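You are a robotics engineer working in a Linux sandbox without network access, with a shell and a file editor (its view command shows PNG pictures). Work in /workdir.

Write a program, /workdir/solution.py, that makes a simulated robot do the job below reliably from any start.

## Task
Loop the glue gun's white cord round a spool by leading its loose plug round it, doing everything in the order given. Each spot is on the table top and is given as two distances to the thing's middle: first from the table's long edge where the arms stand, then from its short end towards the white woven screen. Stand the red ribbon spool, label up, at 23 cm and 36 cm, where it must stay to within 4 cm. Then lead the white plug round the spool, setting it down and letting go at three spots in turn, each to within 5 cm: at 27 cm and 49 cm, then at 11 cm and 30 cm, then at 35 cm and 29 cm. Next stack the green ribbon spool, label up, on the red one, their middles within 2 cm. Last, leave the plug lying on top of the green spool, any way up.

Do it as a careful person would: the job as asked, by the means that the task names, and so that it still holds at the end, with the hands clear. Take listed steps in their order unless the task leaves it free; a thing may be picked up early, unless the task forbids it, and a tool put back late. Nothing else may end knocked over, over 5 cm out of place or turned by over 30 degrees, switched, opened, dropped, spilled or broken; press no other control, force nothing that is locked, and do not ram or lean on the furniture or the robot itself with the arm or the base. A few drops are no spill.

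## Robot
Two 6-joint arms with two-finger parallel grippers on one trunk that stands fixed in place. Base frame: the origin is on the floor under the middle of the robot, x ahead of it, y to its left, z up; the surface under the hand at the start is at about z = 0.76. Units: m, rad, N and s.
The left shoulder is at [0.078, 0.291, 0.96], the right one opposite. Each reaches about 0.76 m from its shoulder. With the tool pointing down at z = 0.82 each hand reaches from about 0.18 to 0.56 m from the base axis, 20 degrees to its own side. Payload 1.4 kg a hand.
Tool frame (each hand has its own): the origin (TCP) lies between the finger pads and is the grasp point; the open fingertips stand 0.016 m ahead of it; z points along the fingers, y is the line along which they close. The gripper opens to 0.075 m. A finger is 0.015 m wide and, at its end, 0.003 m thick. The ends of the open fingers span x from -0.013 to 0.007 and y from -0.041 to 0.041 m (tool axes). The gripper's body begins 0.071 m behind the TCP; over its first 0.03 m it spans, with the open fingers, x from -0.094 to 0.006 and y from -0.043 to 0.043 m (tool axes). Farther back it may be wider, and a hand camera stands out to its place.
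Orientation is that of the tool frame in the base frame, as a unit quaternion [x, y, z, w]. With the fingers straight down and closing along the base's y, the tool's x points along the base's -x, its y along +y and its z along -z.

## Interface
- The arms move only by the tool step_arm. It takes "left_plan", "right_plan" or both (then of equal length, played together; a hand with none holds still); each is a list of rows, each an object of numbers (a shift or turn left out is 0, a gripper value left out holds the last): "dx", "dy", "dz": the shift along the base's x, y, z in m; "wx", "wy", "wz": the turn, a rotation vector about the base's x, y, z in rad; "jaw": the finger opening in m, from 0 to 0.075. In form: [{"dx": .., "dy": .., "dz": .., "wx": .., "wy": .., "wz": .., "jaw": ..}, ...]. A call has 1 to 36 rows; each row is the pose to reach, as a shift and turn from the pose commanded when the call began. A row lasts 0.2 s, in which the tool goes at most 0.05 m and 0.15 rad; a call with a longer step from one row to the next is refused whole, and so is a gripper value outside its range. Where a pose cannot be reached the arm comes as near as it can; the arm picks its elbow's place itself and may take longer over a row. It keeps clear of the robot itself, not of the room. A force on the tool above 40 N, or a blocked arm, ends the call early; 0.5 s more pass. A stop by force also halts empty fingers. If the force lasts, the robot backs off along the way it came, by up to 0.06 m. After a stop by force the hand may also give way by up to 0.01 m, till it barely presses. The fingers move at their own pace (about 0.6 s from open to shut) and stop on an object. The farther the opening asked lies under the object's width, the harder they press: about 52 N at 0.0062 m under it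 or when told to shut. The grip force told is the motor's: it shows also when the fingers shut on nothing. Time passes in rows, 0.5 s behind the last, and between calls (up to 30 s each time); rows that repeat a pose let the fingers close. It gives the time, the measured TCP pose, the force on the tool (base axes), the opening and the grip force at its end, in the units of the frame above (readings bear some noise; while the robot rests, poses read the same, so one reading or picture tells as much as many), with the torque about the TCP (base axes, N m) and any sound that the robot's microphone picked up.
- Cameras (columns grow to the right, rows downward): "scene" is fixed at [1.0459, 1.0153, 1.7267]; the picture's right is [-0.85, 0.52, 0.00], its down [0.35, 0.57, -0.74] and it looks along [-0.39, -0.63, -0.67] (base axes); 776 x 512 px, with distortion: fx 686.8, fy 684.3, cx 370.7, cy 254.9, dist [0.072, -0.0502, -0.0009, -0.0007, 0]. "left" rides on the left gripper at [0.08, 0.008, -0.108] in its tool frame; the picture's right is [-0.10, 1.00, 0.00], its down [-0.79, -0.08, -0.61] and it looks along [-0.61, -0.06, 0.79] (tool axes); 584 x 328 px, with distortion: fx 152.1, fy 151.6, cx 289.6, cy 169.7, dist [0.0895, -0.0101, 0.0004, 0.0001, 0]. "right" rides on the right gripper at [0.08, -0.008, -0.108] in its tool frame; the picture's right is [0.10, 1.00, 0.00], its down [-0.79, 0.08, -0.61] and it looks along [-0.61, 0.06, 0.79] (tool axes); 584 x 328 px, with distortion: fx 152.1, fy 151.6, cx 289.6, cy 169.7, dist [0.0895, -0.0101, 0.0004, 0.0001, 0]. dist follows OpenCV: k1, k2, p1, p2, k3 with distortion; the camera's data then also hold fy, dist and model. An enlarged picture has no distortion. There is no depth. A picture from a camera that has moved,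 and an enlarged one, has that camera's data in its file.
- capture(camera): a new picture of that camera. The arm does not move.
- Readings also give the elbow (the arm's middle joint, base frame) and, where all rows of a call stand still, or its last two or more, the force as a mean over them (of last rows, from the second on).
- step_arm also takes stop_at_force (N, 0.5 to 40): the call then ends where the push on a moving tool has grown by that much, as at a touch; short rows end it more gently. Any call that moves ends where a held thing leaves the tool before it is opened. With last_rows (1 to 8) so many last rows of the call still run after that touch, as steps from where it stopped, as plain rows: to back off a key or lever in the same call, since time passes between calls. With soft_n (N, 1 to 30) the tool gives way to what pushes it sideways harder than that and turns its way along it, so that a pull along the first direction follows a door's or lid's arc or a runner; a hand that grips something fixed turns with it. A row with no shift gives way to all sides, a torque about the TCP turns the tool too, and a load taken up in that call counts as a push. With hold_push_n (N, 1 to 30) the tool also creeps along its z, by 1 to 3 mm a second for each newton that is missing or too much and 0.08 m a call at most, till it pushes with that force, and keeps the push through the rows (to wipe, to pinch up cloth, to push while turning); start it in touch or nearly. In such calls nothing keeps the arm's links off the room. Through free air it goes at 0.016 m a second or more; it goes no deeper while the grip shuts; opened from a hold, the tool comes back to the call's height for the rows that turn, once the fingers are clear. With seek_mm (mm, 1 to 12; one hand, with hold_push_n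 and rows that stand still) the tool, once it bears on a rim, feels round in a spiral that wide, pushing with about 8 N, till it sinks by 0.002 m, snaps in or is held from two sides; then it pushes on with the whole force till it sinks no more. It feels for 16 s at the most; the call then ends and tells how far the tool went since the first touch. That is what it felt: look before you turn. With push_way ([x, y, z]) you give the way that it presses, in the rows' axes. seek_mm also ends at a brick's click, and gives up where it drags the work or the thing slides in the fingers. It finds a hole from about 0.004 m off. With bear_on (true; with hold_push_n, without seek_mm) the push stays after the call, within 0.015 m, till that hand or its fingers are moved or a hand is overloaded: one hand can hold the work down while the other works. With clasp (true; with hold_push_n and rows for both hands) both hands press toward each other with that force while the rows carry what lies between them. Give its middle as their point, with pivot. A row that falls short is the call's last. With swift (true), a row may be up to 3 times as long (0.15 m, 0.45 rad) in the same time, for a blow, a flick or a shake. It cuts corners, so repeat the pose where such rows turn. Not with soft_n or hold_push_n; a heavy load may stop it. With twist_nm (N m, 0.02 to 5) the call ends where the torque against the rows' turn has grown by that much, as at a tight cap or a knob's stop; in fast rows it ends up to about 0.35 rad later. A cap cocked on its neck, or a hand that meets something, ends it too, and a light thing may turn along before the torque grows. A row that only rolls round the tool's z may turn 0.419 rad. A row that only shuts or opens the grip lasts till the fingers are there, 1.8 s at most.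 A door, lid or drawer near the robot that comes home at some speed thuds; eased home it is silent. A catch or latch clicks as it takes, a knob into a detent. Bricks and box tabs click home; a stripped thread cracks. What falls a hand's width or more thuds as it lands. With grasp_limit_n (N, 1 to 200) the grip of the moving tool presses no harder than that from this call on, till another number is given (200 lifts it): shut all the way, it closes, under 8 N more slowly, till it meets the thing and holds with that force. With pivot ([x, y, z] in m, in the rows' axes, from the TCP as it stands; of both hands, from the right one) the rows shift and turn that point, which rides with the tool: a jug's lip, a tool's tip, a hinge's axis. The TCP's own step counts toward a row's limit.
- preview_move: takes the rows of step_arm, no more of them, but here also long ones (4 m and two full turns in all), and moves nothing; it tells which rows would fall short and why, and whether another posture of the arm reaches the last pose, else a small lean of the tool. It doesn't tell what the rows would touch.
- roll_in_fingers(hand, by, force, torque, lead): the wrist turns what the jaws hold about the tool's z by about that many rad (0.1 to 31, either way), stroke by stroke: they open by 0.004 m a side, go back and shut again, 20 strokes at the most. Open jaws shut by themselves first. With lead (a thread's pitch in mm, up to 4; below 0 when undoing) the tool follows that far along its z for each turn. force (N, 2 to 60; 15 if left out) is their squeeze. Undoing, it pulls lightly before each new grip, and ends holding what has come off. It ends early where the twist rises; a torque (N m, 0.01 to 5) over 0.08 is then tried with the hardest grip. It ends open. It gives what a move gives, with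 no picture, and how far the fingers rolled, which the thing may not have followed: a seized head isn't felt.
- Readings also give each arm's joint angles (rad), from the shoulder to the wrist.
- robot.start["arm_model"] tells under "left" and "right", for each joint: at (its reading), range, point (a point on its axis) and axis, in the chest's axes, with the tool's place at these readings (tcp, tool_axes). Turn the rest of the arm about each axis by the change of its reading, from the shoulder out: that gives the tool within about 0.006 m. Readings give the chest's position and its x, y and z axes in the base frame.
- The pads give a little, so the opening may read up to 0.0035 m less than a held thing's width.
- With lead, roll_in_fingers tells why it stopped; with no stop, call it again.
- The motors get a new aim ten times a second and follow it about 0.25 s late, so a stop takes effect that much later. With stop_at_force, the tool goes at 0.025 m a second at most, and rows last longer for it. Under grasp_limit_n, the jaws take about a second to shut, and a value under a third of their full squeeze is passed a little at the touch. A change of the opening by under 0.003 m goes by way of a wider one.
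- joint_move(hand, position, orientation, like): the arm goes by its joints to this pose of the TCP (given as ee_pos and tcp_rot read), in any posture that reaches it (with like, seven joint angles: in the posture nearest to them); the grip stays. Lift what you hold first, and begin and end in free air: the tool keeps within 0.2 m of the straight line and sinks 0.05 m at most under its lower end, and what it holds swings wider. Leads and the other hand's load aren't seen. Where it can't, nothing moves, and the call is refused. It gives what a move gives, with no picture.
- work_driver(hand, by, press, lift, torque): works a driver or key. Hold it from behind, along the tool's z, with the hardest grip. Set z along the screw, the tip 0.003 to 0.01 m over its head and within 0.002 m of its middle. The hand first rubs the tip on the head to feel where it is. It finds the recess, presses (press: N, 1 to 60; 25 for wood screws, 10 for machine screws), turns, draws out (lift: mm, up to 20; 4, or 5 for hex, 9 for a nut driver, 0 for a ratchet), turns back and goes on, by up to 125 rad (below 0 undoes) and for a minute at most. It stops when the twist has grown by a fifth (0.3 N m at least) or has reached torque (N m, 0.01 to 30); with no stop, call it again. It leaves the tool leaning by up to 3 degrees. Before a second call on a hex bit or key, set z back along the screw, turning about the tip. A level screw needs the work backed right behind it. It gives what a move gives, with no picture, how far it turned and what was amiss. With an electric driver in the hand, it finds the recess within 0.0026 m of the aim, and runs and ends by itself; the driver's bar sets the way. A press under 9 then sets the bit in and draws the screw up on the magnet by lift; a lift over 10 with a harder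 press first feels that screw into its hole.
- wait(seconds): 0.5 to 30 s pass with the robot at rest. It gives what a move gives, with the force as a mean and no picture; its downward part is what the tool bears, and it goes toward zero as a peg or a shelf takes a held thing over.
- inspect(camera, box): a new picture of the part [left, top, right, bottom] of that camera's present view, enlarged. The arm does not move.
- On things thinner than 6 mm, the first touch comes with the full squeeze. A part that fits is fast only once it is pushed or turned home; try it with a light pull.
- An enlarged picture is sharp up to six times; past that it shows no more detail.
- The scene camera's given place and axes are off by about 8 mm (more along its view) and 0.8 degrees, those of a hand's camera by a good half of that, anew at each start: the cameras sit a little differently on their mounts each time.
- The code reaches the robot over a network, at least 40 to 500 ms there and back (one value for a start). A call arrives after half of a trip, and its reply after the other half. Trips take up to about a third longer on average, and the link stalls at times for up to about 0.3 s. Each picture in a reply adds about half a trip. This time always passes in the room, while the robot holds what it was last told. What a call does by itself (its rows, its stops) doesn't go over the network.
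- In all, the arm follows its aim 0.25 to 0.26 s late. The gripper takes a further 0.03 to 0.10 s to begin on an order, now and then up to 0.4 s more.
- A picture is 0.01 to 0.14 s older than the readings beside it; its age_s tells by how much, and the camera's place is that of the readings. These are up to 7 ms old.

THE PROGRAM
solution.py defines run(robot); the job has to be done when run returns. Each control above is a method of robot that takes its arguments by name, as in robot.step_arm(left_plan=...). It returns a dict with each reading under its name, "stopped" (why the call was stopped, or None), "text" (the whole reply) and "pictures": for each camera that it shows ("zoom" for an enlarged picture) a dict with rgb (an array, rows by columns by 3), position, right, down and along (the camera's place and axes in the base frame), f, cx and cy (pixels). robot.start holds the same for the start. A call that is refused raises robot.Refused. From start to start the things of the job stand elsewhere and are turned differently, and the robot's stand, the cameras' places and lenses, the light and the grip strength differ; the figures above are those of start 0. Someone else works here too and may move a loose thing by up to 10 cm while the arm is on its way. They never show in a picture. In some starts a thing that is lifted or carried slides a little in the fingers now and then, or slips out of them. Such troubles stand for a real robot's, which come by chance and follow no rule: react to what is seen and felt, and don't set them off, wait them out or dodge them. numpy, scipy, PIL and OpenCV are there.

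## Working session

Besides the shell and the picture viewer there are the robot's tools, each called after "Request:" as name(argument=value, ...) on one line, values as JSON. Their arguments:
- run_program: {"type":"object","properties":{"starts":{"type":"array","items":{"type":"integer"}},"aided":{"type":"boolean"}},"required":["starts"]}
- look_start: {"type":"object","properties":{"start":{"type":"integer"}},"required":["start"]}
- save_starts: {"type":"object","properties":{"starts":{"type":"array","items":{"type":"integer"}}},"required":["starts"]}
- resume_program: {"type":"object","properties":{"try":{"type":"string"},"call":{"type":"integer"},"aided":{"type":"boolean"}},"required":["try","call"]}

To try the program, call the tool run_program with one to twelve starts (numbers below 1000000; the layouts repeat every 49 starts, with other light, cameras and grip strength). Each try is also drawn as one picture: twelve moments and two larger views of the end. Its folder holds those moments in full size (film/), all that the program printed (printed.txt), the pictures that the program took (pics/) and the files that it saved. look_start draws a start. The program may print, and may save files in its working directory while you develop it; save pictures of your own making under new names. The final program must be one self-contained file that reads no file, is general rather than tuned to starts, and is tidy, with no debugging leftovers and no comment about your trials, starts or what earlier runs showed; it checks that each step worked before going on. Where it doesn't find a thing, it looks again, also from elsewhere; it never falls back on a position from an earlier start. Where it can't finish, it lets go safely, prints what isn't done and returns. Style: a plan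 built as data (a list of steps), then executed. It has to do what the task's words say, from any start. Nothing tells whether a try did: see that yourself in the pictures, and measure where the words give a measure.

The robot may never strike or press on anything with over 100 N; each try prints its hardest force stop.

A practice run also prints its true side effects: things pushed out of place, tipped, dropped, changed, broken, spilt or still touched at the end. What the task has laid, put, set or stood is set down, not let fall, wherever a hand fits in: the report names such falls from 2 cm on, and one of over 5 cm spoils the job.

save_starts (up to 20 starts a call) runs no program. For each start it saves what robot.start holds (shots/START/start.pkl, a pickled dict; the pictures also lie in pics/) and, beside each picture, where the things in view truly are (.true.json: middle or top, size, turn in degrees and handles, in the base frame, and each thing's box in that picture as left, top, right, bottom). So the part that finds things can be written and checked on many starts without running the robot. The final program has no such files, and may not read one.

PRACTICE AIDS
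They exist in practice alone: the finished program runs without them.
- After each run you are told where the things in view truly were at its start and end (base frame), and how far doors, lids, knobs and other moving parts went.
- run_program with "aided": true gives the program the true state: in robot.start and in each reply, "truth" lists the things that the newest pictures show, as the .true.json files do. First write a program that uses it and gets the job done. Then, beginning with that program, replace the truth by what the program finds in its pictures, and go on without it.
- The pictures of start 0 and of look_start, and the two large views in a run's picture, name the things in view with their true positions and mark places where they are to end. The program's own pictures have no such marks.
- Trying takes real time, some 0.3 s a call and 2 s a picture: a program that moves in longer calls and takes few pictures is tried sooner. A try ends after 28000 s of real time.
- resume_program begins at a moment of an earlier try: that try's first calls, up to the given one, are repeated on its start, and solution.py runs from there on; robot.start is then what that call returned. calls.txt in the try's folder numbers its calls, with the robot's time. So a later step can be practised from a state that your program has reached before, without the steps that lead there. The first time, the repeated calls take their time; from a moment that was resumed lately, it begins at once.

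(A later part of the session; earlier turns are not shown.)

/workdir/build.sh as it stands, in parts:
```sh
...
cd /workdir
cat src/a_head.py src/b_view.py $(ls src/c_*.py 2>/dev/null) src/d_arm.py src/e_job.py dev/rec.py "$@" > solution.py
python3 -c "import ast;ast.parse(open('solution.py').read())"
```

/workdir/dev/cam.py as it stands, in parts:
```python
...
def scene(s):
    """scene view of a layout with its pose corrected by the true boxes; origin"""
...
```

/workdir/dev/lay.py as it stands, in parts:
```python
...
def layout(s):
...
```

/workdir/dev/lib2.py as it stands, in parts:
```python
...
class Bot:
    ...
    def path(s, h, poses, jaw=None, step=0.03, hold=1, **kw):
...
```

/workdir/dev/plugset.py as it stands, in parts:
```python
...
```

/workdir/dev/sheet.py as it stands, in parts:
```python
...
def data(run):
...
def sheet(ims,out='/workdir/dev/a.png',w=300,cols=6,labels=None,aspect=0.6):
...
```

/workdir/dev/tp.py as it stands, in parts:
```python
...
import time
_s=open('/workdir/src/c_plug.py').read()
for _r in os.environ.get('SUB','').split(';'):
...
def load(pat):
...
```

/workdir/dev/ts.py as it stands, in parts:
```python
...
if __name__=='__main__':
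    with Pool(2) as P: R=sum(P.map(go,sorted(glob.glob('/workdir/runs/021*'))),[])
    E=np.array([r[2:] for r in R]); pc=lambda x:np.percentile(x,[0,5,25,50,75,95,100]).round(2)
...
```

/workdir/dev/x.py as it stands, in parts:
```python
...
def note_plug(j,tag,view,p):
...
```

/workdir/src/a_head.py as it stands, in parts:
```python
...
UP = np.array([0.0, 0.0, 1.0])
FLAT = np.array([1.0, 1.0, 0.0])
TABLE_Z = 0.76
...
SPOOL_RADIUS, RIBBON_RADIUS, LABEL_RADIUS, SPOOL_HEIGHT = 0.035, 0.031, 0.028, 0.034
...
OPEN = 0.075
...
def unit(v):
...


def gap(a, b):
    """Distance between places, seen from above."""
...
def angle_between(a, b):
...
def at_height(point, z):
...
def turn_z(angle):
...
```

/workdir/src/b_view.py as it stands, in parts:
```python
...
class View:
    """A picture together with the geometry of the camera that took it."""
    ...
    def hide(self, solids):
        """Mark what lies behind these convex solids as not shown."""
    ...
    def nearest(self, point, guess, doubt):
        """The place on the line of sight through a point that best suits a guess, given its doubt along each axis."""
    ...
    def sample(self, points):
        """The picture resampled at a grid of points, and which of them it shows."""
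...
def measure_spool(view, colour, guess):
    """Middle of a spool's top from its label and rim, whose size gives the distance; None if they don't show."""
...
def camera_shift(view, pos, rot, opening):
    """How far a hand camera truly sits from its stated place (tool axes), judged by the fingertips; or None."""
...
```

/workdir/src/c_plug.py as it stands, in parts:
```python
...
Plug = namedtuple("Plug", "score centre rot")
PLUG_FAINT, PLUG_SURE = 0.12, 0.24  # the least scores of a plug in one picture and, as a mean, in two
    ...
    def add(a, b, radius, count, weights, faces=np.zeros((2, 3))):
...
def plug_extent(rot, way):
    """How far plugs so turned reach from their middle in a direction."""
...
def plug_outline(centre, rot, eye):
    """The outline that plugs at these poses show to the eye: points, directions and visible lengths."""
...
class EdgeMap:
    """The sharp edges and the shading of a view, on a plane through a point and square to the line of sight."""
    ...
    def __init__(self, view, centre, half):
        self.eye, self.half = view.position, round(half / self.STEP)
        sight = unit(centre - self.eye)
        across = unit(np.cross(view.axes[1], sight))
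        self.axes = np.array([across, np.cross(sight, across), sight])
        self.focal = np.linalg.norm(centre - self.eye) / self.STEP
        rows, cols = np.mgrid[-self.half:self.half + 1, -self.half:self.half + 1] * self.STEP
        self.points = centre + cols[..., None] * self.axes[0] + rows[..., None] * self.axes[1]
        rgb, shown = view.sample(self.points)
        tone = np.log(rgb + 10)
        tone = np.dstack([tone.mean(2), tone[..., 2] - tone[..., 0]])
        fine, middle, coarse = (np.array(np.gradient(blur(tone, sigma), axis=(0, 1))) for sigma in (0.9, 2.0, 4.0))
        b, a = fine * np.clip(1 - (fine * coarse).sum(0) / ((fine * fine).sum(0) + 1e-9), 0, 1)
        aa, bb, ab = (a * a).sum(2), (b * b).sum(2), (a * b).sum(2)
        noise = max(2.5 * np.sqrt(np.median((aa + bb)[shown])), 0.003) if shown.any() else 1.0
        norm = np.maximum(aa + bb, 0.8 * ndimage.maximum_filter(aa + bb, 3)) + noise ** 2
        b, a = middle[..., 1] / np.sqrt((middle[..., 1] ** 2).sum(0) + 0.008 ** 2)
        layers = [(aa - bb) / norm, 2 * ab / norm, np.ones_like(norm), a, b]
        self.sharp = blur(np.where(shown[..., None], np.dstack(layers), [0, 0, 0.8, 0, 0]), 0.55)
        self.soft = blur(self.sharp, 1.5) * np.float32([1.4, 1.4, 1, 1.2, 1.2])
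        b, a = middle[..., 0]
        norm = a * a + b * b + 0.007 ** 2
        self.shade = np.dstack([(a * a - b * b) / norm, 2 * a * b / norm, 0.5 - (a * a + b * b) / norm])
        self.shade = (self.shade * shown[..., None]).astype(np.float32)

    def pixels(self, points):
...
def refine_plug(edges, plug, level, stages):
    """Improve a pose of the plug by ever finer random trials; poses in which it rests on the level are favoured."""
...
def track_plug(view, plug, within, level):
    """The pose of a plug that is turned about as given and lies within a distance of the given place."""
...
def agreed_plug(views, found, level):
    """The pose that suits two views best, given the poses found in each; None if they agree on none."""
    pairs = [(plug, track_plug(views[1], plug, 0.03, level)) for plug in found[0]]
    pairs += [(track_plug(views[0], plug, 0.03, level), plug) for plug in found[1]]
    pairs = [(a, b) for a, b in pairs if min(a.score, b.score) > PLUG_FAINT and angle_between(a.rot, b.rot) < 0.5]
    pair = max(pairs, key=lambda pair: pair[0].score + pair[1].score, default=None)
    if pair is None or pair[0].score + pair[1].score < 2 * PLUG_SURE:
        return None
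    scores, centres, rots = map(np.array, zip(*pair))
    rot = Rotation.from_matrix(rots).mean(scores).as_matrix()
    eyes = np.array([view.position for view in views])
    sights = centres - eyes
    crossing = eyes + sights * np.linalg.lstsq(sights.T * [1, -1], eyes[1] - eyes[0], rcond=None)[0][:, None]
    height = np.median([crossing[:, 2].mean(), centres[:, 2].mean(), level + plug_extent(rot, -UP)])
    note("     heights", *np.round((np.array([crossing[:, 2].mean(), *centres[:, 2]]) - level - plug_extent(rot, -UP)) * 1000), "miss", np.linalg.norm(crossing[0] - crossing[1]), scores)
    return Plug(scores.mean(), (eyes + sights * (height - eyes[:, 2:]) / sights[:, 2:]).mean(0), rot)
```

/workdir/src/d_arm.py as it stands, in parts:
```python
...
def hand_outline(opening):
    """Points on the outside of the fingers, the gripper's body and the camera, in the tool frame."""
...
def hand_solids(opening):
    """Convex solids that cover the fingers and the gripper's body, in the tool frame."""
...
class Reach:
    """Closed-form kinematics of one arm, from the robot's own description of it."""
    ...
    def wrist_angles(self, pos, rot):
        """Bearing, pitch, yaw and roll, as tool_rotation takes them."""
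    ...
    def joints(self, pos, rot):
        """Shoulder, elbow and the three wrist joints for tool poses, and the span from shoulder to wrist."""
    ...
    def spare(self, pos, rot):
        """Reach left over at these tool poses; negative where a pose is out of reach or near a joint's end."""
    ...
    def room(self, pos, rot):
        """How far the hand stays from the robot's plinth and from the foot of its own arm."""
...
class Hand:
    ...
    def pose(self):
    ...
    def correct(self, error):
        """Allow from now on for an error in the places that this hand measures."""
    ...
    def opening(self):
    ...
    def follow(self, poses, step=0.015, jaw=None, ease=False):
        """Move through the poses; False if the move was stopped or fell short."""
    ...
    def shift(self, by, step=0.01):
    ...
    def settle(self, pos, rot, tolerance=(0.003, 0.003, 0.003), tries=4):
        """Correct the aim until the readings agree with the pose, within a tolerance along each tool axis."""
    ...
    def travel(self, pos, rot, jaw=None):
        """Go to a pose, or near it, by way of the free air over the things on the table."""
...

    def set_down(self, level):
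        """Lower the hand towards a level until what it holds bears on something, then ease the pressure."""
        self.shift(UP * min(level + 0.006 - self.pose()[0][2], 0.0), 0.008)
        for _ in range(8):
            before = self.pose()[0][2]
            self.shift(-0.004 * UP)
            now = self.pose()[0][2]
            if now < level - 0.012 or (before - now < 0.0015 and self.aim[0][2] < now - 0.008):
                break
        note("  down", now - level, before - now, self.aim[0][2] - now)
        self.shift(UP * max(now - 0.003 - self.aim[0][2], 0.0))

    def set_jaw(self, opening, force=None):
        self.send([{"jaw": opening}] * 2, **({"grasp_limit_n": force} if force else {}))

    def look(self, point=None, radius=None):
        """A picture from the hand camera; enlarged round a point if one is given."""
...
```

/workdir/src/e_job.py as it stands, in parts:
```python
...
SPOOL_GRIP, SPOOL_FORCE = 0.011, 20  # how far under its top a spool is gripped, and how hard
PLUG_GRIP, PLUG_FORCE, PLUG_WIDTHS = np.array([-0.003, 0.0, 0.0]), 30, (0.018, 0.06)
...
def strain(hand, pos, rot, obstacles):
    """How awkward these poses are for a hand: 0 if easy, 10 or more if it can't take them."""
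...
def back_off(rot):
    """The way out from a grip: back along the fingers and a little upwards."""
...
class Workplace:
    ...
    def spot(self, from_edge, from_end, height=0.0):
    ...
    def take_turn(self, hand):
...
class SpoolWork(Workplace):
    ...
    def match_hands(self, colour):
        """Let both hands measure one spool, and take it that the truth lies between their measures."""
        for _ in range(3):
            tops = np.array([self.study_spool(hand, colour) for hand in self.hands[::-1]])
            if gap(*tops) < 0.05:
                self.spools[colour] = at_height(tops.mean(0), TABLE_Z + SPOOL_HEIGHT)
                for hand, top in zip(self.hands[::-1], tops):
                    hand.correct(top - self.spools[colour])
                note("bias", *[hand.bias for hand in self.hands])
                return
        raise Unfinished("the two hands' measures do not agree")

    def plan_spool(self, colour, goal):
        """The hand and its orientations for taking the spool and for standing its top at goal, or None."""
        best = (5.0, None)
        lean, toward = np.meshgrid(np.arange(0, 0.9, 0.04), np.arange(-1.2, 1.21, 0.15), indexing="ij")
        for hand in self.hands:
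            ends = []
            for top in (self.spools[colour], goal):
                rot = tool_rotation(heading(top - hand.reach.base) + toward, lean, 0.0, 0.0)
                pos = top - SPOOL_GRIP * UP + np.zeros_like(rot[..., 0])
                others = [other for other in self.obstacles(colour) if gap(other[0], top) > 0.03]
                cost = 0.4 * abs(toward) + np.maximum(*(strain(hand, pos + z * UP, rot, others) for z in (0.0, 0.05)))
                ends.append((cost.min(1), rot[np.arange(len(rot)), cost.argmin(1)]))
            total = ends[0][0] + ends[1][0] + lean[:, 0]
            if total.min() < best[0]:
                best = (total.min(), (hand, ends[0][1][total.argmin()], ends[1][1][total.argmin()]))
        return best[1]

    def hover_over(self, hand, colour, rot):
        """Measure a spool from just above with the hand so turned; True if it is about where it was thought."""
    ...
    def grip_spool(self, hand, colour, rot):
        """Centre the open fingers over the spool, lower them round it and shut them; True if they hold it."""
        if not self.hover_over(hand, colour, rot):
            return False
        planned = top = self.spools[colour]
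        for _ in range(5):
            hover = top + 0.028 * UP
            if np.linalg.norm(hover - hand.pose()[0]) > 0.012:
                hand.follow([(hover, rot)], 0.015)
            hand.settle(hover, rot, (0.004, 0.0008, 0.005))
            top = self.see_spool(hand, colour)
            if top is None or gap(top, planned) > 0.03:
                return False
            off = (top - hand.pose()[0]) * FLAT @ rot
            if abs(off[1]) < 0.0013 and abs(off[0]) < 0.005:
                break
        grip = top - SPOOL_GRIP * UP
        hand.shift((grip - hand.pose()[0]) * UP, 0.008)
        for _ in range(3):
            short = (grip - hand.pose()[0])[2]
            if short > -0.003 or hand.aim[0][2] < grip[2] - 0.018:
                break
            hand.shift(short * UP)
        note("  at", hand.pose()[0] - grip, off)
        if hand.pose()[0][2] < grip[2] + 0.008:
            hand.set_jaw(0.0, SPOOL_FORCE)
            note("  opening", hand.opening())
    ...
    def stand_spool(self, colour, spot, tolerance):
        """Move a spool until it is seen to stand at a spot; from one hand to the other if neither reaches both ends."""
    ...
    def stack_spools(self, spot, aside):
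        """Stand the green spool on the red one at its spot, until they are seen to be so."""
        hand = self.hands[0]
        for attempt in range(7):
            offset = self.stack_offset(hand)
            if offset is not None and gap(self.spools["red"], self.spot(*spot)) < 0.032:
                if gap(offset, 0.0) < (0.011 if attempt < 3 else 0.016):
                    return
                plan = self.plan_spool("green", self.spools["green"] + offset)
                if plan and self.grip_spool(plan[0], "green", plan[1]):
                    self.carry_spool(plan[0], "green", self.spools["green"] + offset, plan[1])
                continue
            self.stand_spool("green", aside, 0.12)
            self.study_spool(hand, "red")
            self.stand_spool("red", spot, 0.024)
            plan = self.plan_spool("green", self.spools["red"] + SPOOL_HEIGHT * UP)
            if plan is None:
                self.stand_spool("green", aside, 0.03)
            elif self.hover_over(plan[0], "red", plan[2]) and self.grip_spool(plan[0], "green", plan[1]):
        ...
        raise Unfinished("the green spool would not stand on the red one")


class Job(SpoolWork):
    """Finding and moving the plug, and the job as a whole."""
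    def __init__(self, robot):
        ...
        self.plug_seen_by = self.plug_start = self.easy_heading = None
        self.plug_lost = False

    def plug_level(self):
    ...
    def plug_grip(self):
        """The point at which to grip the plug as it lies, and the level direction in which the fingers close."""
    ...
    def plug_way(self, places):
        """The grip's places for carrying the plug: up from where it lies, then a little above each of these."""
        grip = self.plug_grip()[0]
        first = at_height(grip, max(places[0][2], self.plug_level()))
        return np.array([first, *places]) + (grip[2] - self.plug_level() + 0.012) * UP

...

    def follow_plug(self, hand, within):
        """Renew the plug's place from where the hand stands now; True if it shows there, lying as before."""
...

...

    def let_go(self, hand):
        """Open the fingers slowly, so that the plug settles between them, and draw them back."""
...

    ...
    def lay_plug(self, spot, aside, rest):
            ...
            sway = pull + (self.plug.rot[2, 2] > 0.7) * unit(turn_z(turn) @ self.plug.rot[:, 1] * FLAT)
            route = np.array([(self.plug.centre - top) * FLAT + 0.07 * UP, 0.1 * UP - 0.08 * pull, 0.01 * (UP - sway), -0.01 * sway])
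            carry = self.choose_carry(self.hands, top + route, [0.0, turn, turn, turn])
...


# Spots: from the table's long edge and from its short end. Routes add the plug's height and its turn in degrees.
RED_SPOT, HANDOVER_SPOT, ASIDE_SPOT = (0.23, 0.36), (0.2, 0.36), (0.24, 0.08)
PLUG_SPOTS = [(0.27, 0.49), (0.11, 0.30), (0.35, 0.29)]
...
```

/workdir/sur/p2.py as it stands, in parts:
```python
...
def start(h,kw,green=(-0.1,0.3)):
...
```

View /workdir/dev/b.png

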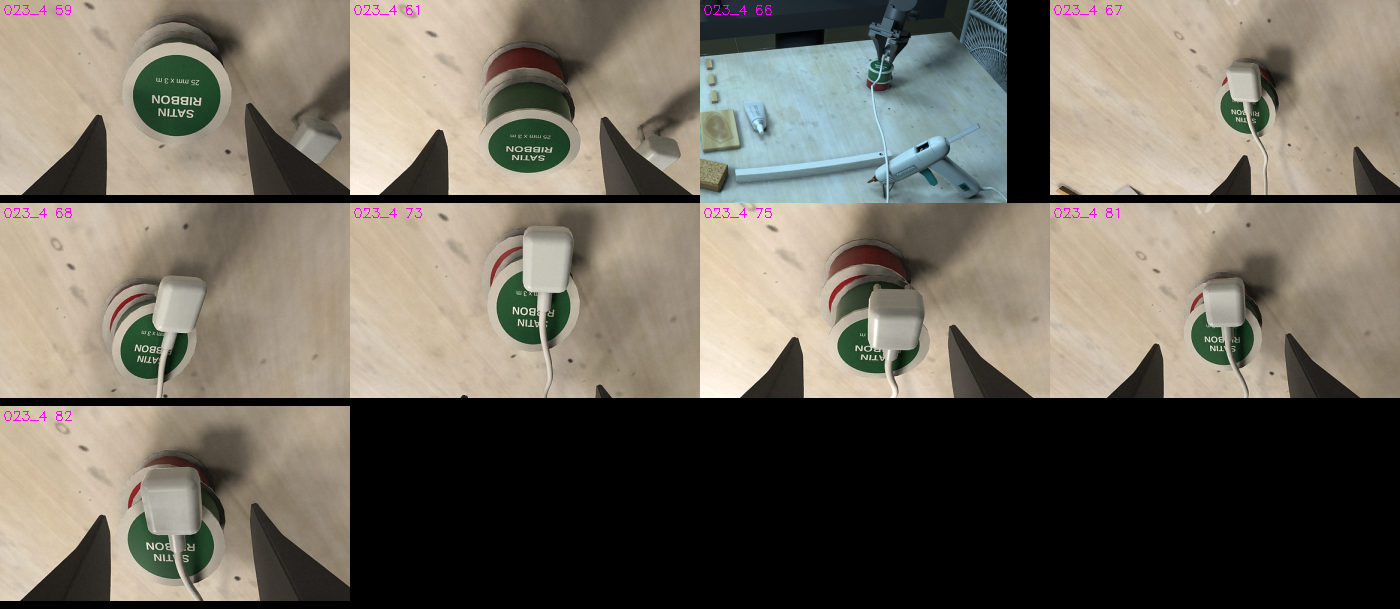

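```bash
cd /workdir && cat > dev/fits.py <<'EOF'
"""fits.py 023_4:3,4 ... : close-ups of recorded plug fits"""
from tp import *
ims=[];L=[]
for a in sys.argv[1:]:
    run,idx=a.split(':'); D=data(glob.glob('/workdir/runs/'+run.replace('_','_start'))[0])
    for i in eval('['+idx+']'):
        d=D[i]; v=View(d['pic'],d['shift']); f=d['fit'][0]
        e=EdgeMap(v,f[1],0.045); im=np.ascontiguousarray(cv2.resize(v.sample(e.points)[0],None,fx=2,fy=2)); im=np.clip((im-im.mean())*1.4+150,0,255).astype(np.uint8)
        p,w,l=plug_outline(f[1][None],f[2][None],v.position)
        for q in e.pixels(p[0][l[0]>0]): cv2.circle(im,tuple((q*2+0.5).round().astype(int)),1,(255,0,0),-1)
        ims.append(im); L.append(f'{run}:{i} {f[0]:.2f}')
sheet(ims,w=280,cols=min(5,len(ims)),aspect=1,labels=L)
EOF
cd dev; python3 fits.py 023_4:14,33,34,36,39,40,44,50,64,65,67,68,77,81,82; python3 -c "
import json,glob
print([t for t in json.load(open(glob.glob('/workdir/shots/0/pics/*scene.true.json')[0])) if 'plug' in str(t)])" 2>&1 | cut -c1-600
```

```text
[]
```

View /workdir/dev/a.png

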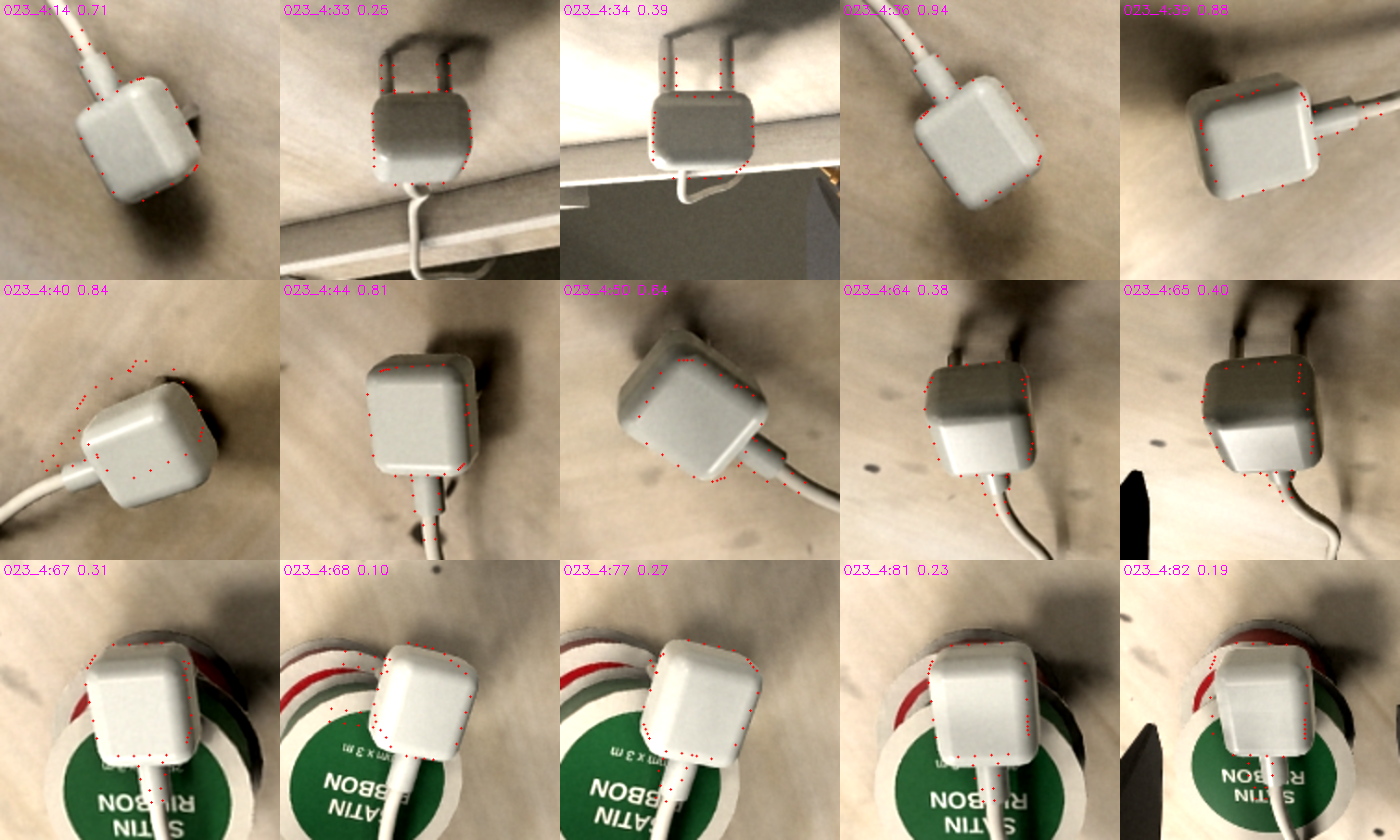

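```bash
cd /workdir && grep -h '  down' runs/023_start4/log.txt; cat > dev/sc.py <<'EOF'
from tp import *
D=data('/workdir/runs/023_start4')
idx=(14,34,39,44,50,64,65,67,81,82)
ims=[];L=[]
for k in (1,3,8):
  out=[]
  for i in idx:
    d=D[i]; v=View(d['pic'],d['shift']); f=Plug(*d['fit'][0]); lev=f.centre[2]-plug_extent(f.rot,-UP)
    e=EdgeMap(v,f.centre,0.06); e.sharp[...,3:]*=k; e.soft[...,3:]*=k
    c=[refine_plug(e,f._replace(centre=e.eye+(f.centre-e.eye)/s),(e.eye+(f.centre-e.eye)/s)[2]-plug_extent(f.rot,-UP),range(3,18)) for s in (1,1.08,1.16)]
    g=max(c,key=lambda p:p.score); out.append(round(float(np.linalg.norm(f.centre-e.eye)/np.linalg.norm(g.centre-e.eye)),2))
    if k==1: continue
    e=EdgeMap(v,f.centre,0.04); im=np.ascontiguousarray(cv2.resize(v.sample(e.points)[0],None,fx=2,fy=2)); im=np.clip((im-im.mean())*1.4+150,0,255).astype(np.uint8)
    p,w,l=plug_outline(g[1][None],g[2][None],v.position)
    for q in e.pixels(p[0][l[0]>0]): cv2.circle(im,tuple((q*2+0.5).round().astype(int)),1,(255,0,0),-1)
    ims.append(im); L.append(f'{k} {i} {out[-1]}')
  print(k,out)
sheet(ims,w=270,cols=5,aspect=1,labels=L)
EOF
cd dev; python3 sc.py
```

```text
  down -0.0063 0.0001 -0.0106
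  down 0.0093 0.0004 -0.0095
  down 0.0177 0.0005 -0.0114
  down 0.0086 0.0003 -0.0082
  down 0.0023 0.0 -0.0099
  down 0.0048 0.0004 -0.0088
  down 0.0021 0.0006 -0.0081
  down 0.0011 0.0011 -0.0095
  down -0.0129 0.0025 -0.0059
1 [1.0, 1.0, 1.0, 1.0, 0.97, 1.0, 1.12, 0.99, 1.0, 1.0]
3 [1.0, 0.99, 0.99, 1.0, 0.98, 0.99, 1.0, 0.99, 1.0, 1.0]
8 [0.99, 0.93, 0.99, 1.0, 0.99, 0.98, 1.0, 1.03, 0.98, 1.08]
```

View /workdir/dev/a.png

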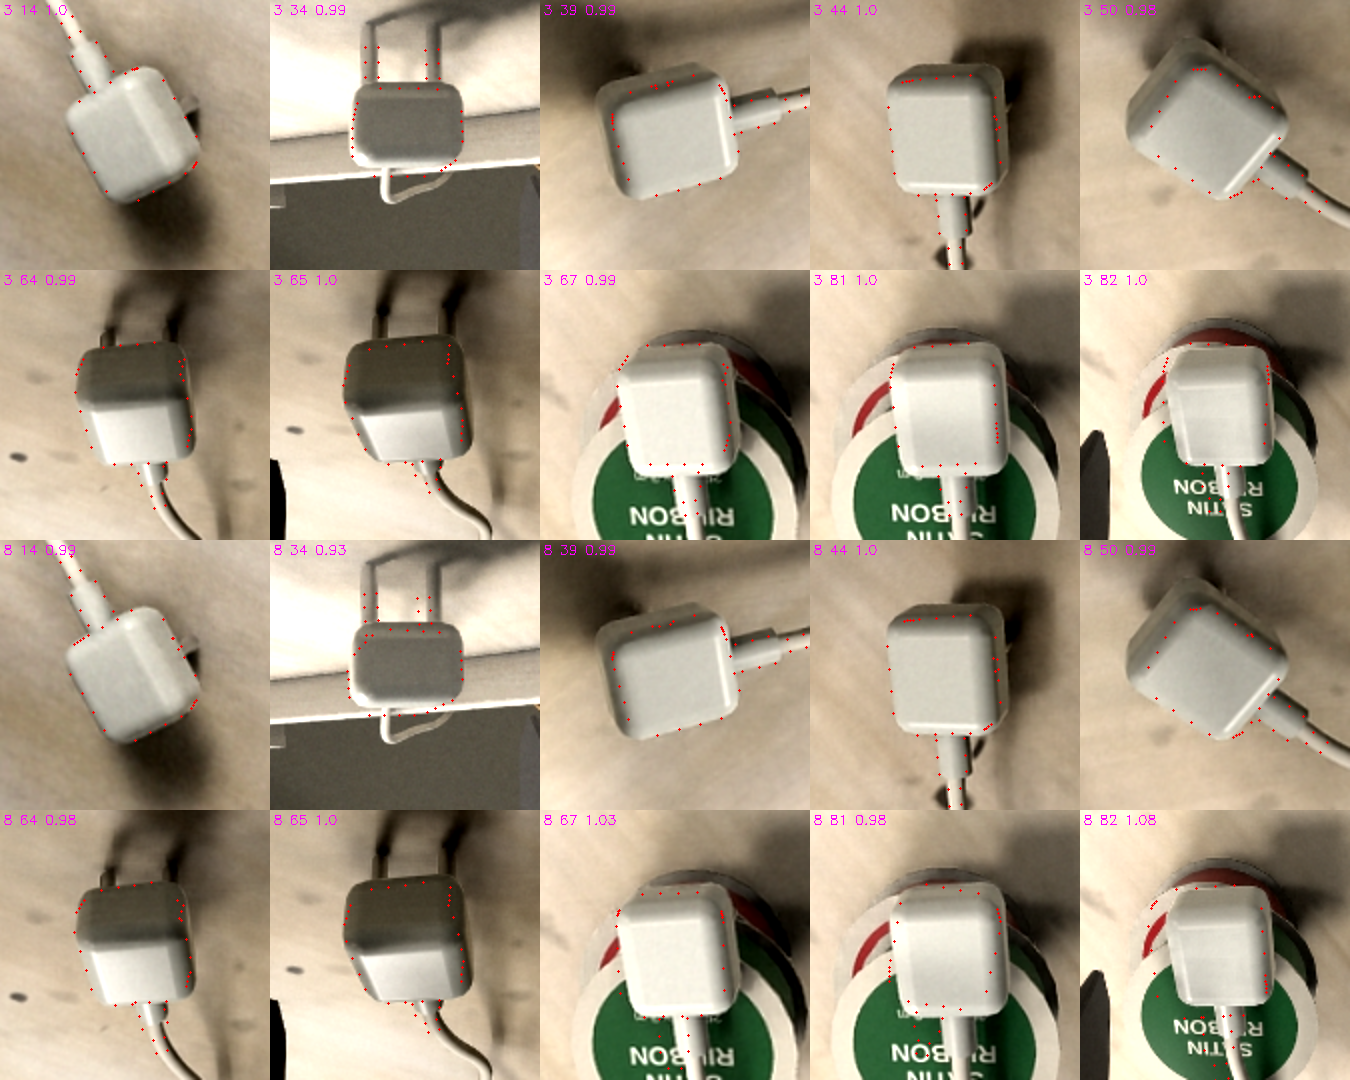

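```bash
cd /workdir && cat > dev/zb.py <<'EOF'
"""spool measure errors against posture"""
import os; os.environ['OMP_NUM_THREADS']='1'
import sys,glob; sys.path.insert(0,'/workdir/dev')
from sheet import *
from multiprocessing import Pool
for f in ('a_head','b_view','c_plug','d_arm'): exec(open(f'/workdir/src/{f}.py').read())
cv2.setNumThreads(1)
def go(r):
    out=[]; sh={}; seen=set()
    for i,d in enumerate(data(r)):
        if d['cam']=='scene' or not d['zoom'] or 'see_spool' not in d['tag'] or d['opening']<0.072: continue
        pos,rot=d['pose']; key=(d['cam'],*(pos/0.03).round(),*(rot[:,2]*8).round())
        if key in seen: continue
        seen.add(key)
        s=camera_shift(View(d['pic']),pos,rot,d['opening'])
        if s is not None: sh.setdefault(d['cam'],[]).append(s)
        v=View(d['pic'],rot@np.median(sh.get(d['cam'],[np.zeros(3)]),0)); v.hide(pos+hand_solids(d['opening'])@rot.T)
        T=[np.array(t['centre'])+[0,0,0.017] for t in d['truth'] if t['name']=='ribbon spool' and gap(t['centre'],pos)<0.08]
        if not T: continue
        g=max(T,key=lambda t:t[2]); f=[x for x in (measure_spool(v,c,g) for c in ('green','red')) if x is not None][:1]
        if f and abs(f[0]-g).max()<0.045:
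            base=np.array([0.078,0.291*(1 if d['cam']=='left' else -1),0]); o=unit((g-base)*FLAT); w=pos-0.15*rot[:,2]
            out.append((r[-11:],d['cam'],(g-w)@o,gap(g,base),(g-w)[2],(f[0]-g)@o,(f[0]-g)@np.cross(UP,o),(f[0]-g)[2]))
    return out
if __name__=='__main__':
    with Pool(2) as P: R=sum(P.map(go,sum([sorted(glob.glob('/workdir/runs/'+a+'*')) for a in sys.argv[1:]],[])),[])
    pickle.dump(R,open('/tmp/zb.pkl','wb'))
    keys=sorted({r[:2] for r in R}); E=np.array([r[2:] for r in R]); G=np.array([[r[:2]==k for k in keys] for r in R])*1.0
    for c,n in ((5,'z'),(3,'out'),(4,'side')):
        for name,A in (('const',G),('reg',np.c_[E[:,0],E[:,1]-0.4,E[:,2]+0.19,G])):
            x=np.linalg.lstsq(A,E[:,c],rcond=None)[0]; print(n,name,len(R),'sd',(np.std(E[:,c]-A@x)*1000).round(1),x[:3].round(3) if name=='reg' else '')
        print([(k[0][-2:]+k[1][0],round(float(v)*1000)) for k,v in zip(keys,x[3:])])
EOF
time python3 dev/zb.py 021 023_start4
```

```text
z const 124 sd 9.9 
z reg 124 sd 9.1 [-0.089  0.058 -0.084]
[('t0l', 8), ('t0r', 7), ('t4l', 11), ('t4r', -7), ('t4l', 9), ('t4r', -3), ('10l', 4), ('10r', 6), ('12l', 1), ('13l', 6), ('13r', 0), ('18l', 7), ('18r', 1), ('22l', 12), ('22r', 4), ('37l', 11), ('37r', 11), ('39l', -3), ('43l', 14), ('43r', 5), ('46l', -14), ('48l', 6), ('48r', 3)]
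out const 124 sd 5.0 
out reg 124 sd 4.8 [ 0.035  0.013 -0.008]
[('t0l', 4), ('t0r', 5), ('t4l', 8), ('t4r', -1), ('t4l', 5), ('t4r', 0), ('10l', -4), ('10r', -5), ('12l', -5), ('13l', -4), ('13r', 1), ('18l', 9), ('18r', 0), ('22l', -5), ('22r', 4), ('37l', 12), ('37r', 1), ('39l', -2), ('43l', 10), ('43r', 0), ('46l', -10), ('48l', 0), ('48r', -1)]
side const 124 sd 5.2 
side reg 124 sd 4.3 [ 0.031 -0.055  0.021]
[('t0l', -3), ('t0r', 16), ('t4l', -5), ('t4r', -7), ('t4l', -7), ('t4r', -11), ('10l', -1), ('10r', 0), ('12l', 3), ('13l', -2), ('13r', 7), ('18l', -12), ('18r', 9), ('22l', -1), ('22r', 14), ('37l', -10), ('37r', 14), ('39l', 15), ('43l', -12), ('43r', 8), ('46l', 18), ('48l', -1), ('48r', 11)]
real	1m40.805s
user	2m45.937s
sys	0m0.805s
```

```bash
cd /workdir && python3 - <<'EOF'
import pickle
R=pickle.load(open('/tmp/zb.pkl','rb')); last=None
for r in sorted(R,key=lambda r:(r[0],r[1],r[2])):
    if r[:2]!=last: print('\n',r[0][-7:],r[1][0],end=': '); last=r[:2]
    print('(%.0f,%.0f|%.0f)'%(r[2]*100,r[3]*100,r[7]*1000),end=' ')
EOF
```

```text
 _start0 l: (-3,40|37) (-1,41|0) (-0,37|-2) (-0,37|-2) (2,47|10) (3,37|2) (3,47|14) 
 _start0 r: (4,49|8) (4,51|10) (5,49|9) 
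 _start4 l: (-5,39|39) (-1,38|0) (-1,41|2) (0,38|0) (4,53|13) (5,46|0) (6,57|17) (6,57|17) (7,53|15) (8,38|14) (9,57|14) 
 _start4 r: (5,52|-6) (5,42|-10) (6,42|-11) 
 _start4 l: (-5,37|-10) (-2,39|38) (-1,37|-2) (-1,39|32) (-1,40|33) (-1,40|27) (-1,37|0) (-1,40|34) (-1,37|-2) (-1,37|0) (-0,40|0) (-0,40|0) (-0,37|0) (1,40|2) (1,40|2) (1,40|2) (1,40|2) (1,40|2) (1,40|2) (1,40|3) (5,53|11) (6,40|9) (6,40|10) (9,40|11) (9,40|12) (10,40|11) 
 _start4 r: (-0,22|-5) (1,42|-5) (5,22|-10) (5,50|-4) (5,50|-5) (5,22|-10) 
 start10 l: (-5,38|35) (-0,32|-4) (-0,32|-3) (0,38|-2) (4,32|-5) (5,50|1) (5,50|3) (5,50|1) 
 start10 r: (1,45|28) (1,42|-3) (3,42|-4) 
 start12 l: (5,51|2) (5,51|3) (6,51|1) 
 start13 l: (1,37|-4) (1,44|33) (1,37|-5) (1,44|-2) (5,54|10) (8,54|4) (8,37|-3) 
 start13 r: (3,47|0) (3,48|4) (3,47|0) 
 start18 l: (-5,35|32) (-1,38|3) (-1,36|3) (-1,36|0) (-1,32|-2) (-0,32|0) (1,38|4) 
 start18 r: (3,49|5) (4,46|0) 
 start22 l: (7,57|14) (8,57|15) (8,57|12) (9,34|1) 
 start22 r: (2,48|7) (5,47|5) 
 start37 l: (0,48|15) (2,48|15) (4,38|7) 
 start37 r: (7,50|9) (7,55|14) (7,50|9) 
 start39 l: (4,50|-1) (4,50|-3) (5,50|-3) (5,50|-4) 
 start43 l: (3,51|16) (3,51|16) (4,37|7) (5,51|21) 
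 start43 r: (5,48|3) (5,48|4) (5,52|8) 
 start46 l: (10,59|-13) 
 start48 l: (-1,41|36) (-0,38|-2) (-0,38|-2) (0,41|-2) (4,50|6) (5,50|8) (5,38|2) (11,58|6) 
 start48 r: (7,56|8) (7,53|2) (8,53|1) 
```

```bash
cd /workdir && python3 - <<'EOF'
import sys,glob,pickle; sys.path.insert(0,'dev')
from sheet import *
for f in ('a_head','b_view','c_plug','d_arm'): exec(open(f'src/{f}.py').read())
np.set_printoptions(precision=3,suppress=True,linewidth=160)
S=pickle.load(open(glob.glob('shots/*/start.pkl')[0],'rb'))
R=Reach(S['arm_model']['left'],np.array(S['chest position'])); print(R.limits,R.links,R.wrist,R.base)
D=data('runs/023_start37')
for i in (16,18,20,22):
    p,r=D[i]['pose']; print(p,R.wrist_angles(p,r),*R.joints(p,r),R.spare(p,r),R.room(p,r))
EOF
sed -n 38,50p runs/023_start37/calls.txt | cut -c1-250
```

```text
[[-1.536  2.059]
 [-0.205  2.814]
 [-1.296  1.776]
 [-1.536  1.536]
 [-2.059  2.059]] [0.264 0.252 0.074] [-0.044 -0.    -0.166] [0.06 0.3  0.96]
[ 0.273 -0.129  0.84 ] [-1.11   0.089 -0.003 -0.003] [ 1.053  0.547  1.453 -0.003 -0.003] 0.4971142296056418 0.01916300035188445 0.08091004183179815
[ 0.266 -0.164  0.828] [-1.151  0.117  0.002 -0.039] [ 1.299  0.11   1.616  0.002 -0.039] 0.5154994691927302 0.000777760764796076 0.06775248599456737
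[ 0.262 -0.162  0.834] [-1.155  0.113  0.002 -0.043] [ 1.267  0.151  1.611  0.002 -0.043] 0.5148081621627576 0.0014690677947686304 0.06794655181167661
[ 0.262 -0.163  0.834] [-1.156  0.113  0.002 -0.042] [ 1.274  0.136  1.619  0.002 -0.042] 0.5150862510754937 0.0011909788820325673 0.0677324095199808
38 77.2 s step_arm
39 79.0 s step_arm
40 79.4 s inspect
41 81.1 s inspect
42 83.9 s step_arm
43 85.0 s step_arm
44 86.0 s step_arm
45 87.1 s step_arm
46 88.2 s step_arm
47 88.6 s inspect
48 91.0 s step_arm
49 92.1 s step_arm
50 93.1 s step_arm
```

```bash
cd /workdir && cat dev/lay.py; ls shots | wc -l; ls shots/0 shots/0/pics 2>/dev/null | head -20; cat dev/probe.py | head -20
```

```text
import json,glob,pickle,numpy as np
def layout(s):
    T=json.load(open(glob.glob(f'/workdir/shots/{s}/pics/*scene.true.json')[0]))['things']
    f=[t for t in T if t['name']=='craft table far end'][0]['top']; c=np.array([f[0]-0.35,f[1]+0.22]); o=c+[0.23,-0.36]
    sp=[np.array(t['centre'][:2])-o for t in T if t['name']=='ribbon spool']; p=[t for t in T if t['name']=='glue gun plug']
    return c,sp,p and (np.array(p[0]['centre'][:2])-o,(p[0]['yaw']-270+180)%360-180)
if __name__=='__main__':
    for s in range(49):
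        c,sp,p=layout(s); print(s,c.round(2),*[x.round(2) for x in sp],p and p[0].round(2),p and p[1],end='\n' if s%2 else '   | ')
    m=pickle.load(open('shots/0/start.pkl','rb'))['arm_model']['left']; print(np.round(m['range'],2).tolist())
49
shots/0:
pics
start.pkl

shots/0/pics:
000_left.json
000_left.png
000_left.true.json
000_right.json
000_right.png
000_right.true.json
000_scene.json
000_scene.png
000_scene.true.json
def run(robot):
    j=Job(robot); left,right=j.hands; rng=np.random.default_rng(0); out=[]
    for hand,other in((right,left),(left,right)):
        s=1 if other is left else -1
        p=np.array([0.2,0.47*s,1.0]); other.travel(p,other.reach.facing(p,0.2),OPEN)
        p=np.array([0.38,-0.1*s,0.9]); hand.travel(p,hand.reach.facing(p,0.1),0.03)
        for k in range(70):
            y=s*rng.uniform(-0.4,0.25); z=rng.choice([0.79,0.79,0.85,0.95,1.1]); a=[rng.uniform(-0.1,0.6)+(z>0.9)*0.4,rng.uniform(-0.4,0.4),rng.uniform(-1.9,1.9)]
            P=[np.array([x,y,z]) for x in np.arange(0.38,0.09,-0.01)]; poses=[]
            for p in P:
                r=tool_rotation(heading(p-hand.reach.base),*a)
                for _ in range(3): r=tool_rotation(heading(p+r@hand.reach.wrist-hand.reach.base),*a)
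                poses.append((p,r))
            rows=[dict(zip(("dx","dy","dz","wx","wy","wz"),np.r_[p-hand.aim[0],Rotation.from_matrix(r@hand.aim[1].T).as_rotvec()].tolist())) for p,r in poses]
            try: t=robot.preview_move(**{hand.name+'_plan':rows})['text']
            except robot.Refused as e: t='REFUSED '+str(e)
            out.append((hand.name,poses,t,other.aim))
    _pickle.dump(out,open('probe.pkl','wb')); print(out[0][2][:400])
```

```bash
cd /workdir && python3 - <<'EOF'
s=open('src/e_job.py').read()
s=s.replace('''        if not self.hover_over(hand, colour, rot):
            return False
        planned = top = self.spools[colour]
        for _ in range(5):''','''        if not self.hover_over(hand, colour, rot):
            return False
        planned = top = self.spools[colour]
        if hand.reach.spare(top + np.outer([-SPOOL_GRIP, 0.03], UP), np.array([rot, rot])).min() < 0.01:
            return False
        for _ in range(5):''')
s=s.replace('''                break
        grip = top - SPOOL_GRIP * UP
''','''                break
        if abs(off[1]) > 0.0025 or abs(off[0]) > 0.008:
            return False
        grip = top - SPOOL_GRIP * UP
''')
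s=s.replace('''                cost = 0.4 * abs(toward) + np.maximum(*(strain(hand, pos + z * UP, rot, others) for z in (0.0, 0.05)))
''','''                cost = 0.4 * abs(toward) + np.maximum(*(strain(hand, pos + z * UP, rot, others) for z in (0.0, 0.05)))
                cost += 10 * (hand.reach.spare(pos + 0.04 * UP, rot) < 0.012)
''')
s=s.replace('''                self.spools[colour] = at_height(tops.mean(0), TABLE_Z + SPOOL_HEIGHT)
                for hand, top in zip(self.hands[::-1], tops):
                    hand.correct(top - self.spools[colour])
''','''                self.spools[colour] = tops.mean(0)
                for hand, top in zip(self.hands[::-1], tops):
                    hand.correct((top - tops.mean(0)) * FLAT)
''')
open('src/e_job.py','w').write(s)
EOF
cat > dev/off.py <<'EOF'
import sys,glob,pickle,json; sys.path.insert(0,'/workdir/dev')
from lay import layout
exec(''.join(open(f'/workdir/src/{f}.py').read() for f in ('a_head','b_view','c_plug','d_arm','e_job')))
def note(*a): pass
class Fake:
    def __init__(s,n): s.start=pickle.load(open(f'/workdir/shots/{n}/start.pkl','rb'))
def job(n):
    j=Job(Fake(n)); c,sp,p=layout(n); j.corner=np.r_[c,TABLE_Z]; j.table_axes=np.array([[1.0,0,0],[0,-1.0,0]]); o=j.o=j.spot(*RED_SPOT)
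    sp=sorted(sp,key=lambda s:-s[0]); j.spools={k:o+np.r_[s,SPOOL_HEIGHT] for k,s in zip(('red','green'),sp)}
    j.plug=Plug(1,o+np.r_[p[0],0.03],turn_z(np.radians(p[1]-90))) if p else None
    return j
def txt(p): return '--' if p is None else '%s%2.0f'%(p[0].name[0],np.degrees(np.arccos(-p[1][2,2])))
if __name__=='__main__':
  for n in range(49):
    j=job(n); H=SPOOL_HEIGHT; out=[n,j.corner[:2].round(2)]
    if len(j.spools)<2: print(n,'?'); continue
    out+=[txt(j.plan_spool('green',j.spot(*s,H))) for s in ((0.2,0.36),(0.16,0.4))]
    j.spools['green']=j.spot(*HANDOVER_SPOT,H); out+=['aside',txt(j.plan_spool('green',j.spot(*ASIDE_SPOT,H)))]
    j.spools['green']=j.spot(*ASIDE_SPOT,H); out+=['red',txt(j.plan_spool('red',j.spot(*RED_SPOT,H)))]
    print(*out,end='\n' if n%2 else '  |  ')
EOF
python3 dev/off.py
```

```text
0 [0.2  0.45] l11 r 5 aside l 0 red r21  |  1 [0.2 0.4] r 9 r 0 aside l 0 red r14
2 [0.25 0.45] l14 r11 aside l 0 red l25  |  3 [0.25 0.4 ] r16 r 5 aside l 5 red r23
4 [0.2  0.45] r16 r 5 aside l 0 red r21  |  5 [0.2 0.4] r 9 r 0 aside l 0 red r14
6 [0.2 0.5] l18 r14 aside l 0 red l23  |  7 [0.2 0.5] l18 r14 aside lnan red r30
8 [0.2 0.5] r25 r14 aside l 0 red l14  |  9 [0.15 0.4 ] r 0 r 0 aside l 0 red r 5
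10 [0.15 0.4 ] r 0 r 0 aside l 0 red r 5  |  11 [0.25 0.4 ] r16 r 5 aside l 5 red r23
12 [0.2  0.45] r16 r 5 aside l 0 red l21  |  13 [0.2 0.4] r 7 r 0 aside l 0 red r14
14 [0.25 0.5 ] l25 r21 aside l 0 red l23  |  15 [0.2  0.45] l14 r 5 aside l 0 red r21
16 [0.25 0.5 ] l 5 l 5 aside l 0 red l32  |  17 [0.25 0.45] l23 r11 aside l 0 red r30
18 [0.15 0.45] l 0 r 0 aside l 0 red r14  |  19 [0.2  0.45] l23 r 5 aside l 0 red r21
20 [0.2  0.45] l14 r 5 aside l 0 red l21  |  21 [0.2  0.45] l 2 l 2 aside l 0 red r21
22 [0.15 0.45] r 9 r 0 aside l 0 red r14  |  23 [0.25 0.5 ] l14 l14 aside l 0 red l34
24 [0.15 0.4 ] r 0 r 0 aside l 0 red r 5  |  25 [0.25 0.5 ] l28 r21 aside l 0 red r39
26 [0.2 0.5] l 7 l 7 aside l 0 red r30  |  27 [0.25 0.5 ] l21 l21 aside l 0 red l37
28 [0.25 0.45] r25 r11 aside l 0 red r30  |  29 [0.2  0.45] l14 r 5 aside l 0 red r21
30 [0.2 0.5] l 0 l 0 aside l 0 red l21  |  31 [0.25 0.4 ] r16 r 5 aside l 5 red r23
32 [0.15 0.4 ] r 0 r 0 aside l 0 red r 5  |  33 [0.25 0.45] l14 r11 aside l 0 red l28
34 [0.25 0.5 ] l30 r21 aside l 0 red l25  |  35 [0.25 0.45] r25 r11 aside l 0 red r32
36 [0.25 0.45] l25 r11 aside l 0 red r30  |  37 [0.2 0.5] l11 l11 aside l 0 red l30
38 [0.2  0.45] r16 r 5 aside l 0 red r21  |  39 [0.25 0.5 ] l16 l16 aside l 0 red l34
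40 [0.2 0.4] r 9 r 0 aside l 0 red r16  |  41 [0.25 0.5 ] l 9 l 9 aside l 0 red r39
42 [0.15 0.5 ] l 2 l 2 aside l 0 red l23  |  43 [0.2  0.45] r16 r 5 aside l 0 red r21
44 [0.2  0.45] r16 r 5 aside l 0 red l21  |  45 [0.2 0.5] l 2 l 2 aside l 0 red l16
46 [0.2  0.45] r16 r 5 aside l 0 red l21  |  47 [0.25 0.45] r25 r11 aside l 0 red r30
48 [0.2 0.5] l16 r14 aside l 0 red l21  |  /workdir/dev/off.py:12: RuntimeWarning: invalid value encountered in arccos
  def txt(p): return '--' if p is None else '%s%2.0f'%(p[0].name[0],np.degrees(np.arccos(-p[1][2,2])))
```

```bash
cd /workdir && python3 - <<'EOF'
s=open('src/c_plug.py').read()
s=s.replace('''        tone = np.log(rgb + 10)
        tone = np.dstack([tone.mean(2), tone[..., 2] - tone[..., 0]])
''','''        r, g, b = np.moveaxis(np.log(rgb + 10), 2, 0)
        green = np.maximum(g - (r + b) / 2 - np.percentile(g - (r + b) / 2, 30) - 0.08, 0)
        tone = np.dstack([(r + g + b) / 3, b - r - 2 * green])
''')
s=s.replace('''    height = np.median([crossing[:, 2].mean(), centres[:, 2].mean(), level + plug_extent(rot, -UP)])
''','''    resting, seen = level + plug_extent(rot, -UP), np.array([crossing[:, 2].mean(), centres[:, 2].mean()])
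    height = resting if (abs(seen - resting) < 0.016).any() else np.median([resting, *seen])
''')
open('src/c_plug.py','w').write(s)

s=open('src/d_arm.py').read()
a=s.index('    def set_down'); b=s.index('    def set_jaw')
s=s[:a]+'''    def touch_down(self, level, doubt=0.007):
        """Lower the hand towards a level until it, or what it holds, bears lightly; returns the height of that."""
        self.shift(UP * min(level + doubt - self.pose()[0][2], 0.0), 0.008)
        for _ in range(12):
            before = self.pose()[0][2]
            self.shift(-0.004 * UP)
            now = self.pose()[0][2]
            if now < level - 2 * doubt or (before - now < 0.0015 and self.aim[0][2] < now - 0.008):
                break
        note("  down", now - level, before - now, self.aim[0][2] - now)
        self.shift(UP * max(now - 0.003 - self.aim[0][2], 0.0))
        return now

'''+s[b:]
open('src/d_arm.py','w').write(s)

s=open('src/e_job.py').read().replace('set_down(','touch_down(')
a=s.index('    def follow_plug'); b=s.index('    def let_go')
s=s[:a]+'''    def follow_plug(self, hand, within, height_doubt):
        """Renew the plug's place from where the hand stands now; True if it shows there, lying as before."""
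        view = hand.look(self.plug.centre, within + 0.035)
        plug = track_plug(view, self.plug, within, self.plug_level())
        note_plug(self, "TRACK", view, plug)
        if plug.score < PLUG_FAINT or angle_between(plug.rot, self.plug.rot) > 0.6:
            return False
        doubt = np.array([0.012, 0.012, height_doubt])
        self.plug = self.plug._replace(centre=view.nearest(plug.centre, self.plug.centre, doubt))
        return True

    def grip_plug(self, hand, rot):
        """Bring the fingers round the plug's body, feel for the table beside it and shut them; True if they hold it."""
        def hover(distance):
            return self.plug_grip()[0] - rot @ PLUG_GRIP + distance * back_off(rot)

        planned, level, self.plug_seen_by = self.plug.centre, self.plug_level(), None
        self.take_turn(hand)
        hand.travel(hover(1.5), rot, OPEN)
        seen = self.follow_plug(hand, 0.04, 0.012)
        if not (seen or self.plug_missed) or gap(self.plug.centre, planned) > 0.035:
            self.plug_missed = not seen
            return False
        self.plug_missed = False
        hand.follow([(hover(0.8), rot)])
        hand.settle(hover(0.8), rot, (0.005, 0.004, 0.006), 3)
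        if level < TABLE_Z + 0.015:
            tips = (hand_outline(OPEN) @ rot.T)[:, 2].min()
            hand.shift(at_height(hover(0.0), TABLE_Z + 0.018 - tips) - hand.pose()[0])
            level = min(hand.touch_down(TABLE_Z + 0.005 - tips, 0.012) + tips, TABLE_Z + 0.024)
        self.plug = self.plug._replace(centre=self.plug.centre + (level - self.plug_level()) * UP)
        self.follow_plug(hand, 0.025, 0.003)
        hand.shift(hover(0.0) - hand.pose()[0])
        hand.settle(hover(0.0), rot, (0.003, 0.004, 0.003), 3)
        hand.set_jaw(0.0, PLUG_FORCE)
        note("  opening", hand.opening(), hand.pose()[0] - hover(0.0), "level", level - TABLE_Z)
        if PLUG_WIDTHS[0] < hand.opening() < PLUG_WIDTHS[1]:
            return True
        self.let_go(hand)
        return False

'''+s[b:]
s=s.replace('plug_lost','plug_missed')
s=s.replace('''        grip = self.plug_grip()[0]
        first = at_height(grip, max(places[0][2], self.plug_level()))
        return np.array([first, *places]) + (grip[2] - self.plug_level() + 0.012) * UP''','''        grip = self.plug_grip()[0]
        first = at_height(grip, max(places[0][2], self.plug_level()))
        return np.array([first, *places]) + (grip[2] - self.plug_level() + 0.018) * UP''')
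s=s.replace("hand.touch_down(pose[0][2] - 0.012)","hand.touch_down(pose[0][2] - 0.018, 0.01)")
s=s.replace("hand.touch_down(end[2])","hand.touch_down(end[2], 0.009)")
s=s.replace("def touch_down(self, level, doubt=0.007)","def touch_down(self, level, doubt)")
s=s.replace("hand.touch_down(TABLE_Z + 0.026)","hand.touch_down(TABLE_Z + 0.026, 0.012)")
s=s.replace("(0.23, 0.36), (0.2, 0.36), (0.24, 0.08)","(0.23, 0.36), (0.16, 0.4), (0.24, 0.08)")
s=s.replace('''            total = ends[0][0] + ends[1][0] + lean[:, 0]
''','''            total = ends[0][0] + ends[1][0] + lean[:, 0] + gap(self.spools[colour], hand.reach.base)
''')
s=s.replace('''self.stand_spool("red", spot, 0.024)''','''self.stand_spool("red", spot, 0.015)''')
s=s.replace('''0.01 * (UP - sway), -0.01 * sway])''','''0.01 * UP - 0.007 * sway, -0.007 * sway])''')
open('src/e_job.py','w').write(s)
s=open('src/d_arm.py').read().replace("def touch_down(self, level, doubt=0.007)","def touch_down(self, level, doubt)"); open('src/d_arm.py','w').write(s)
EOF
./build.sh dev/x.py
```

```text
(no output)
```

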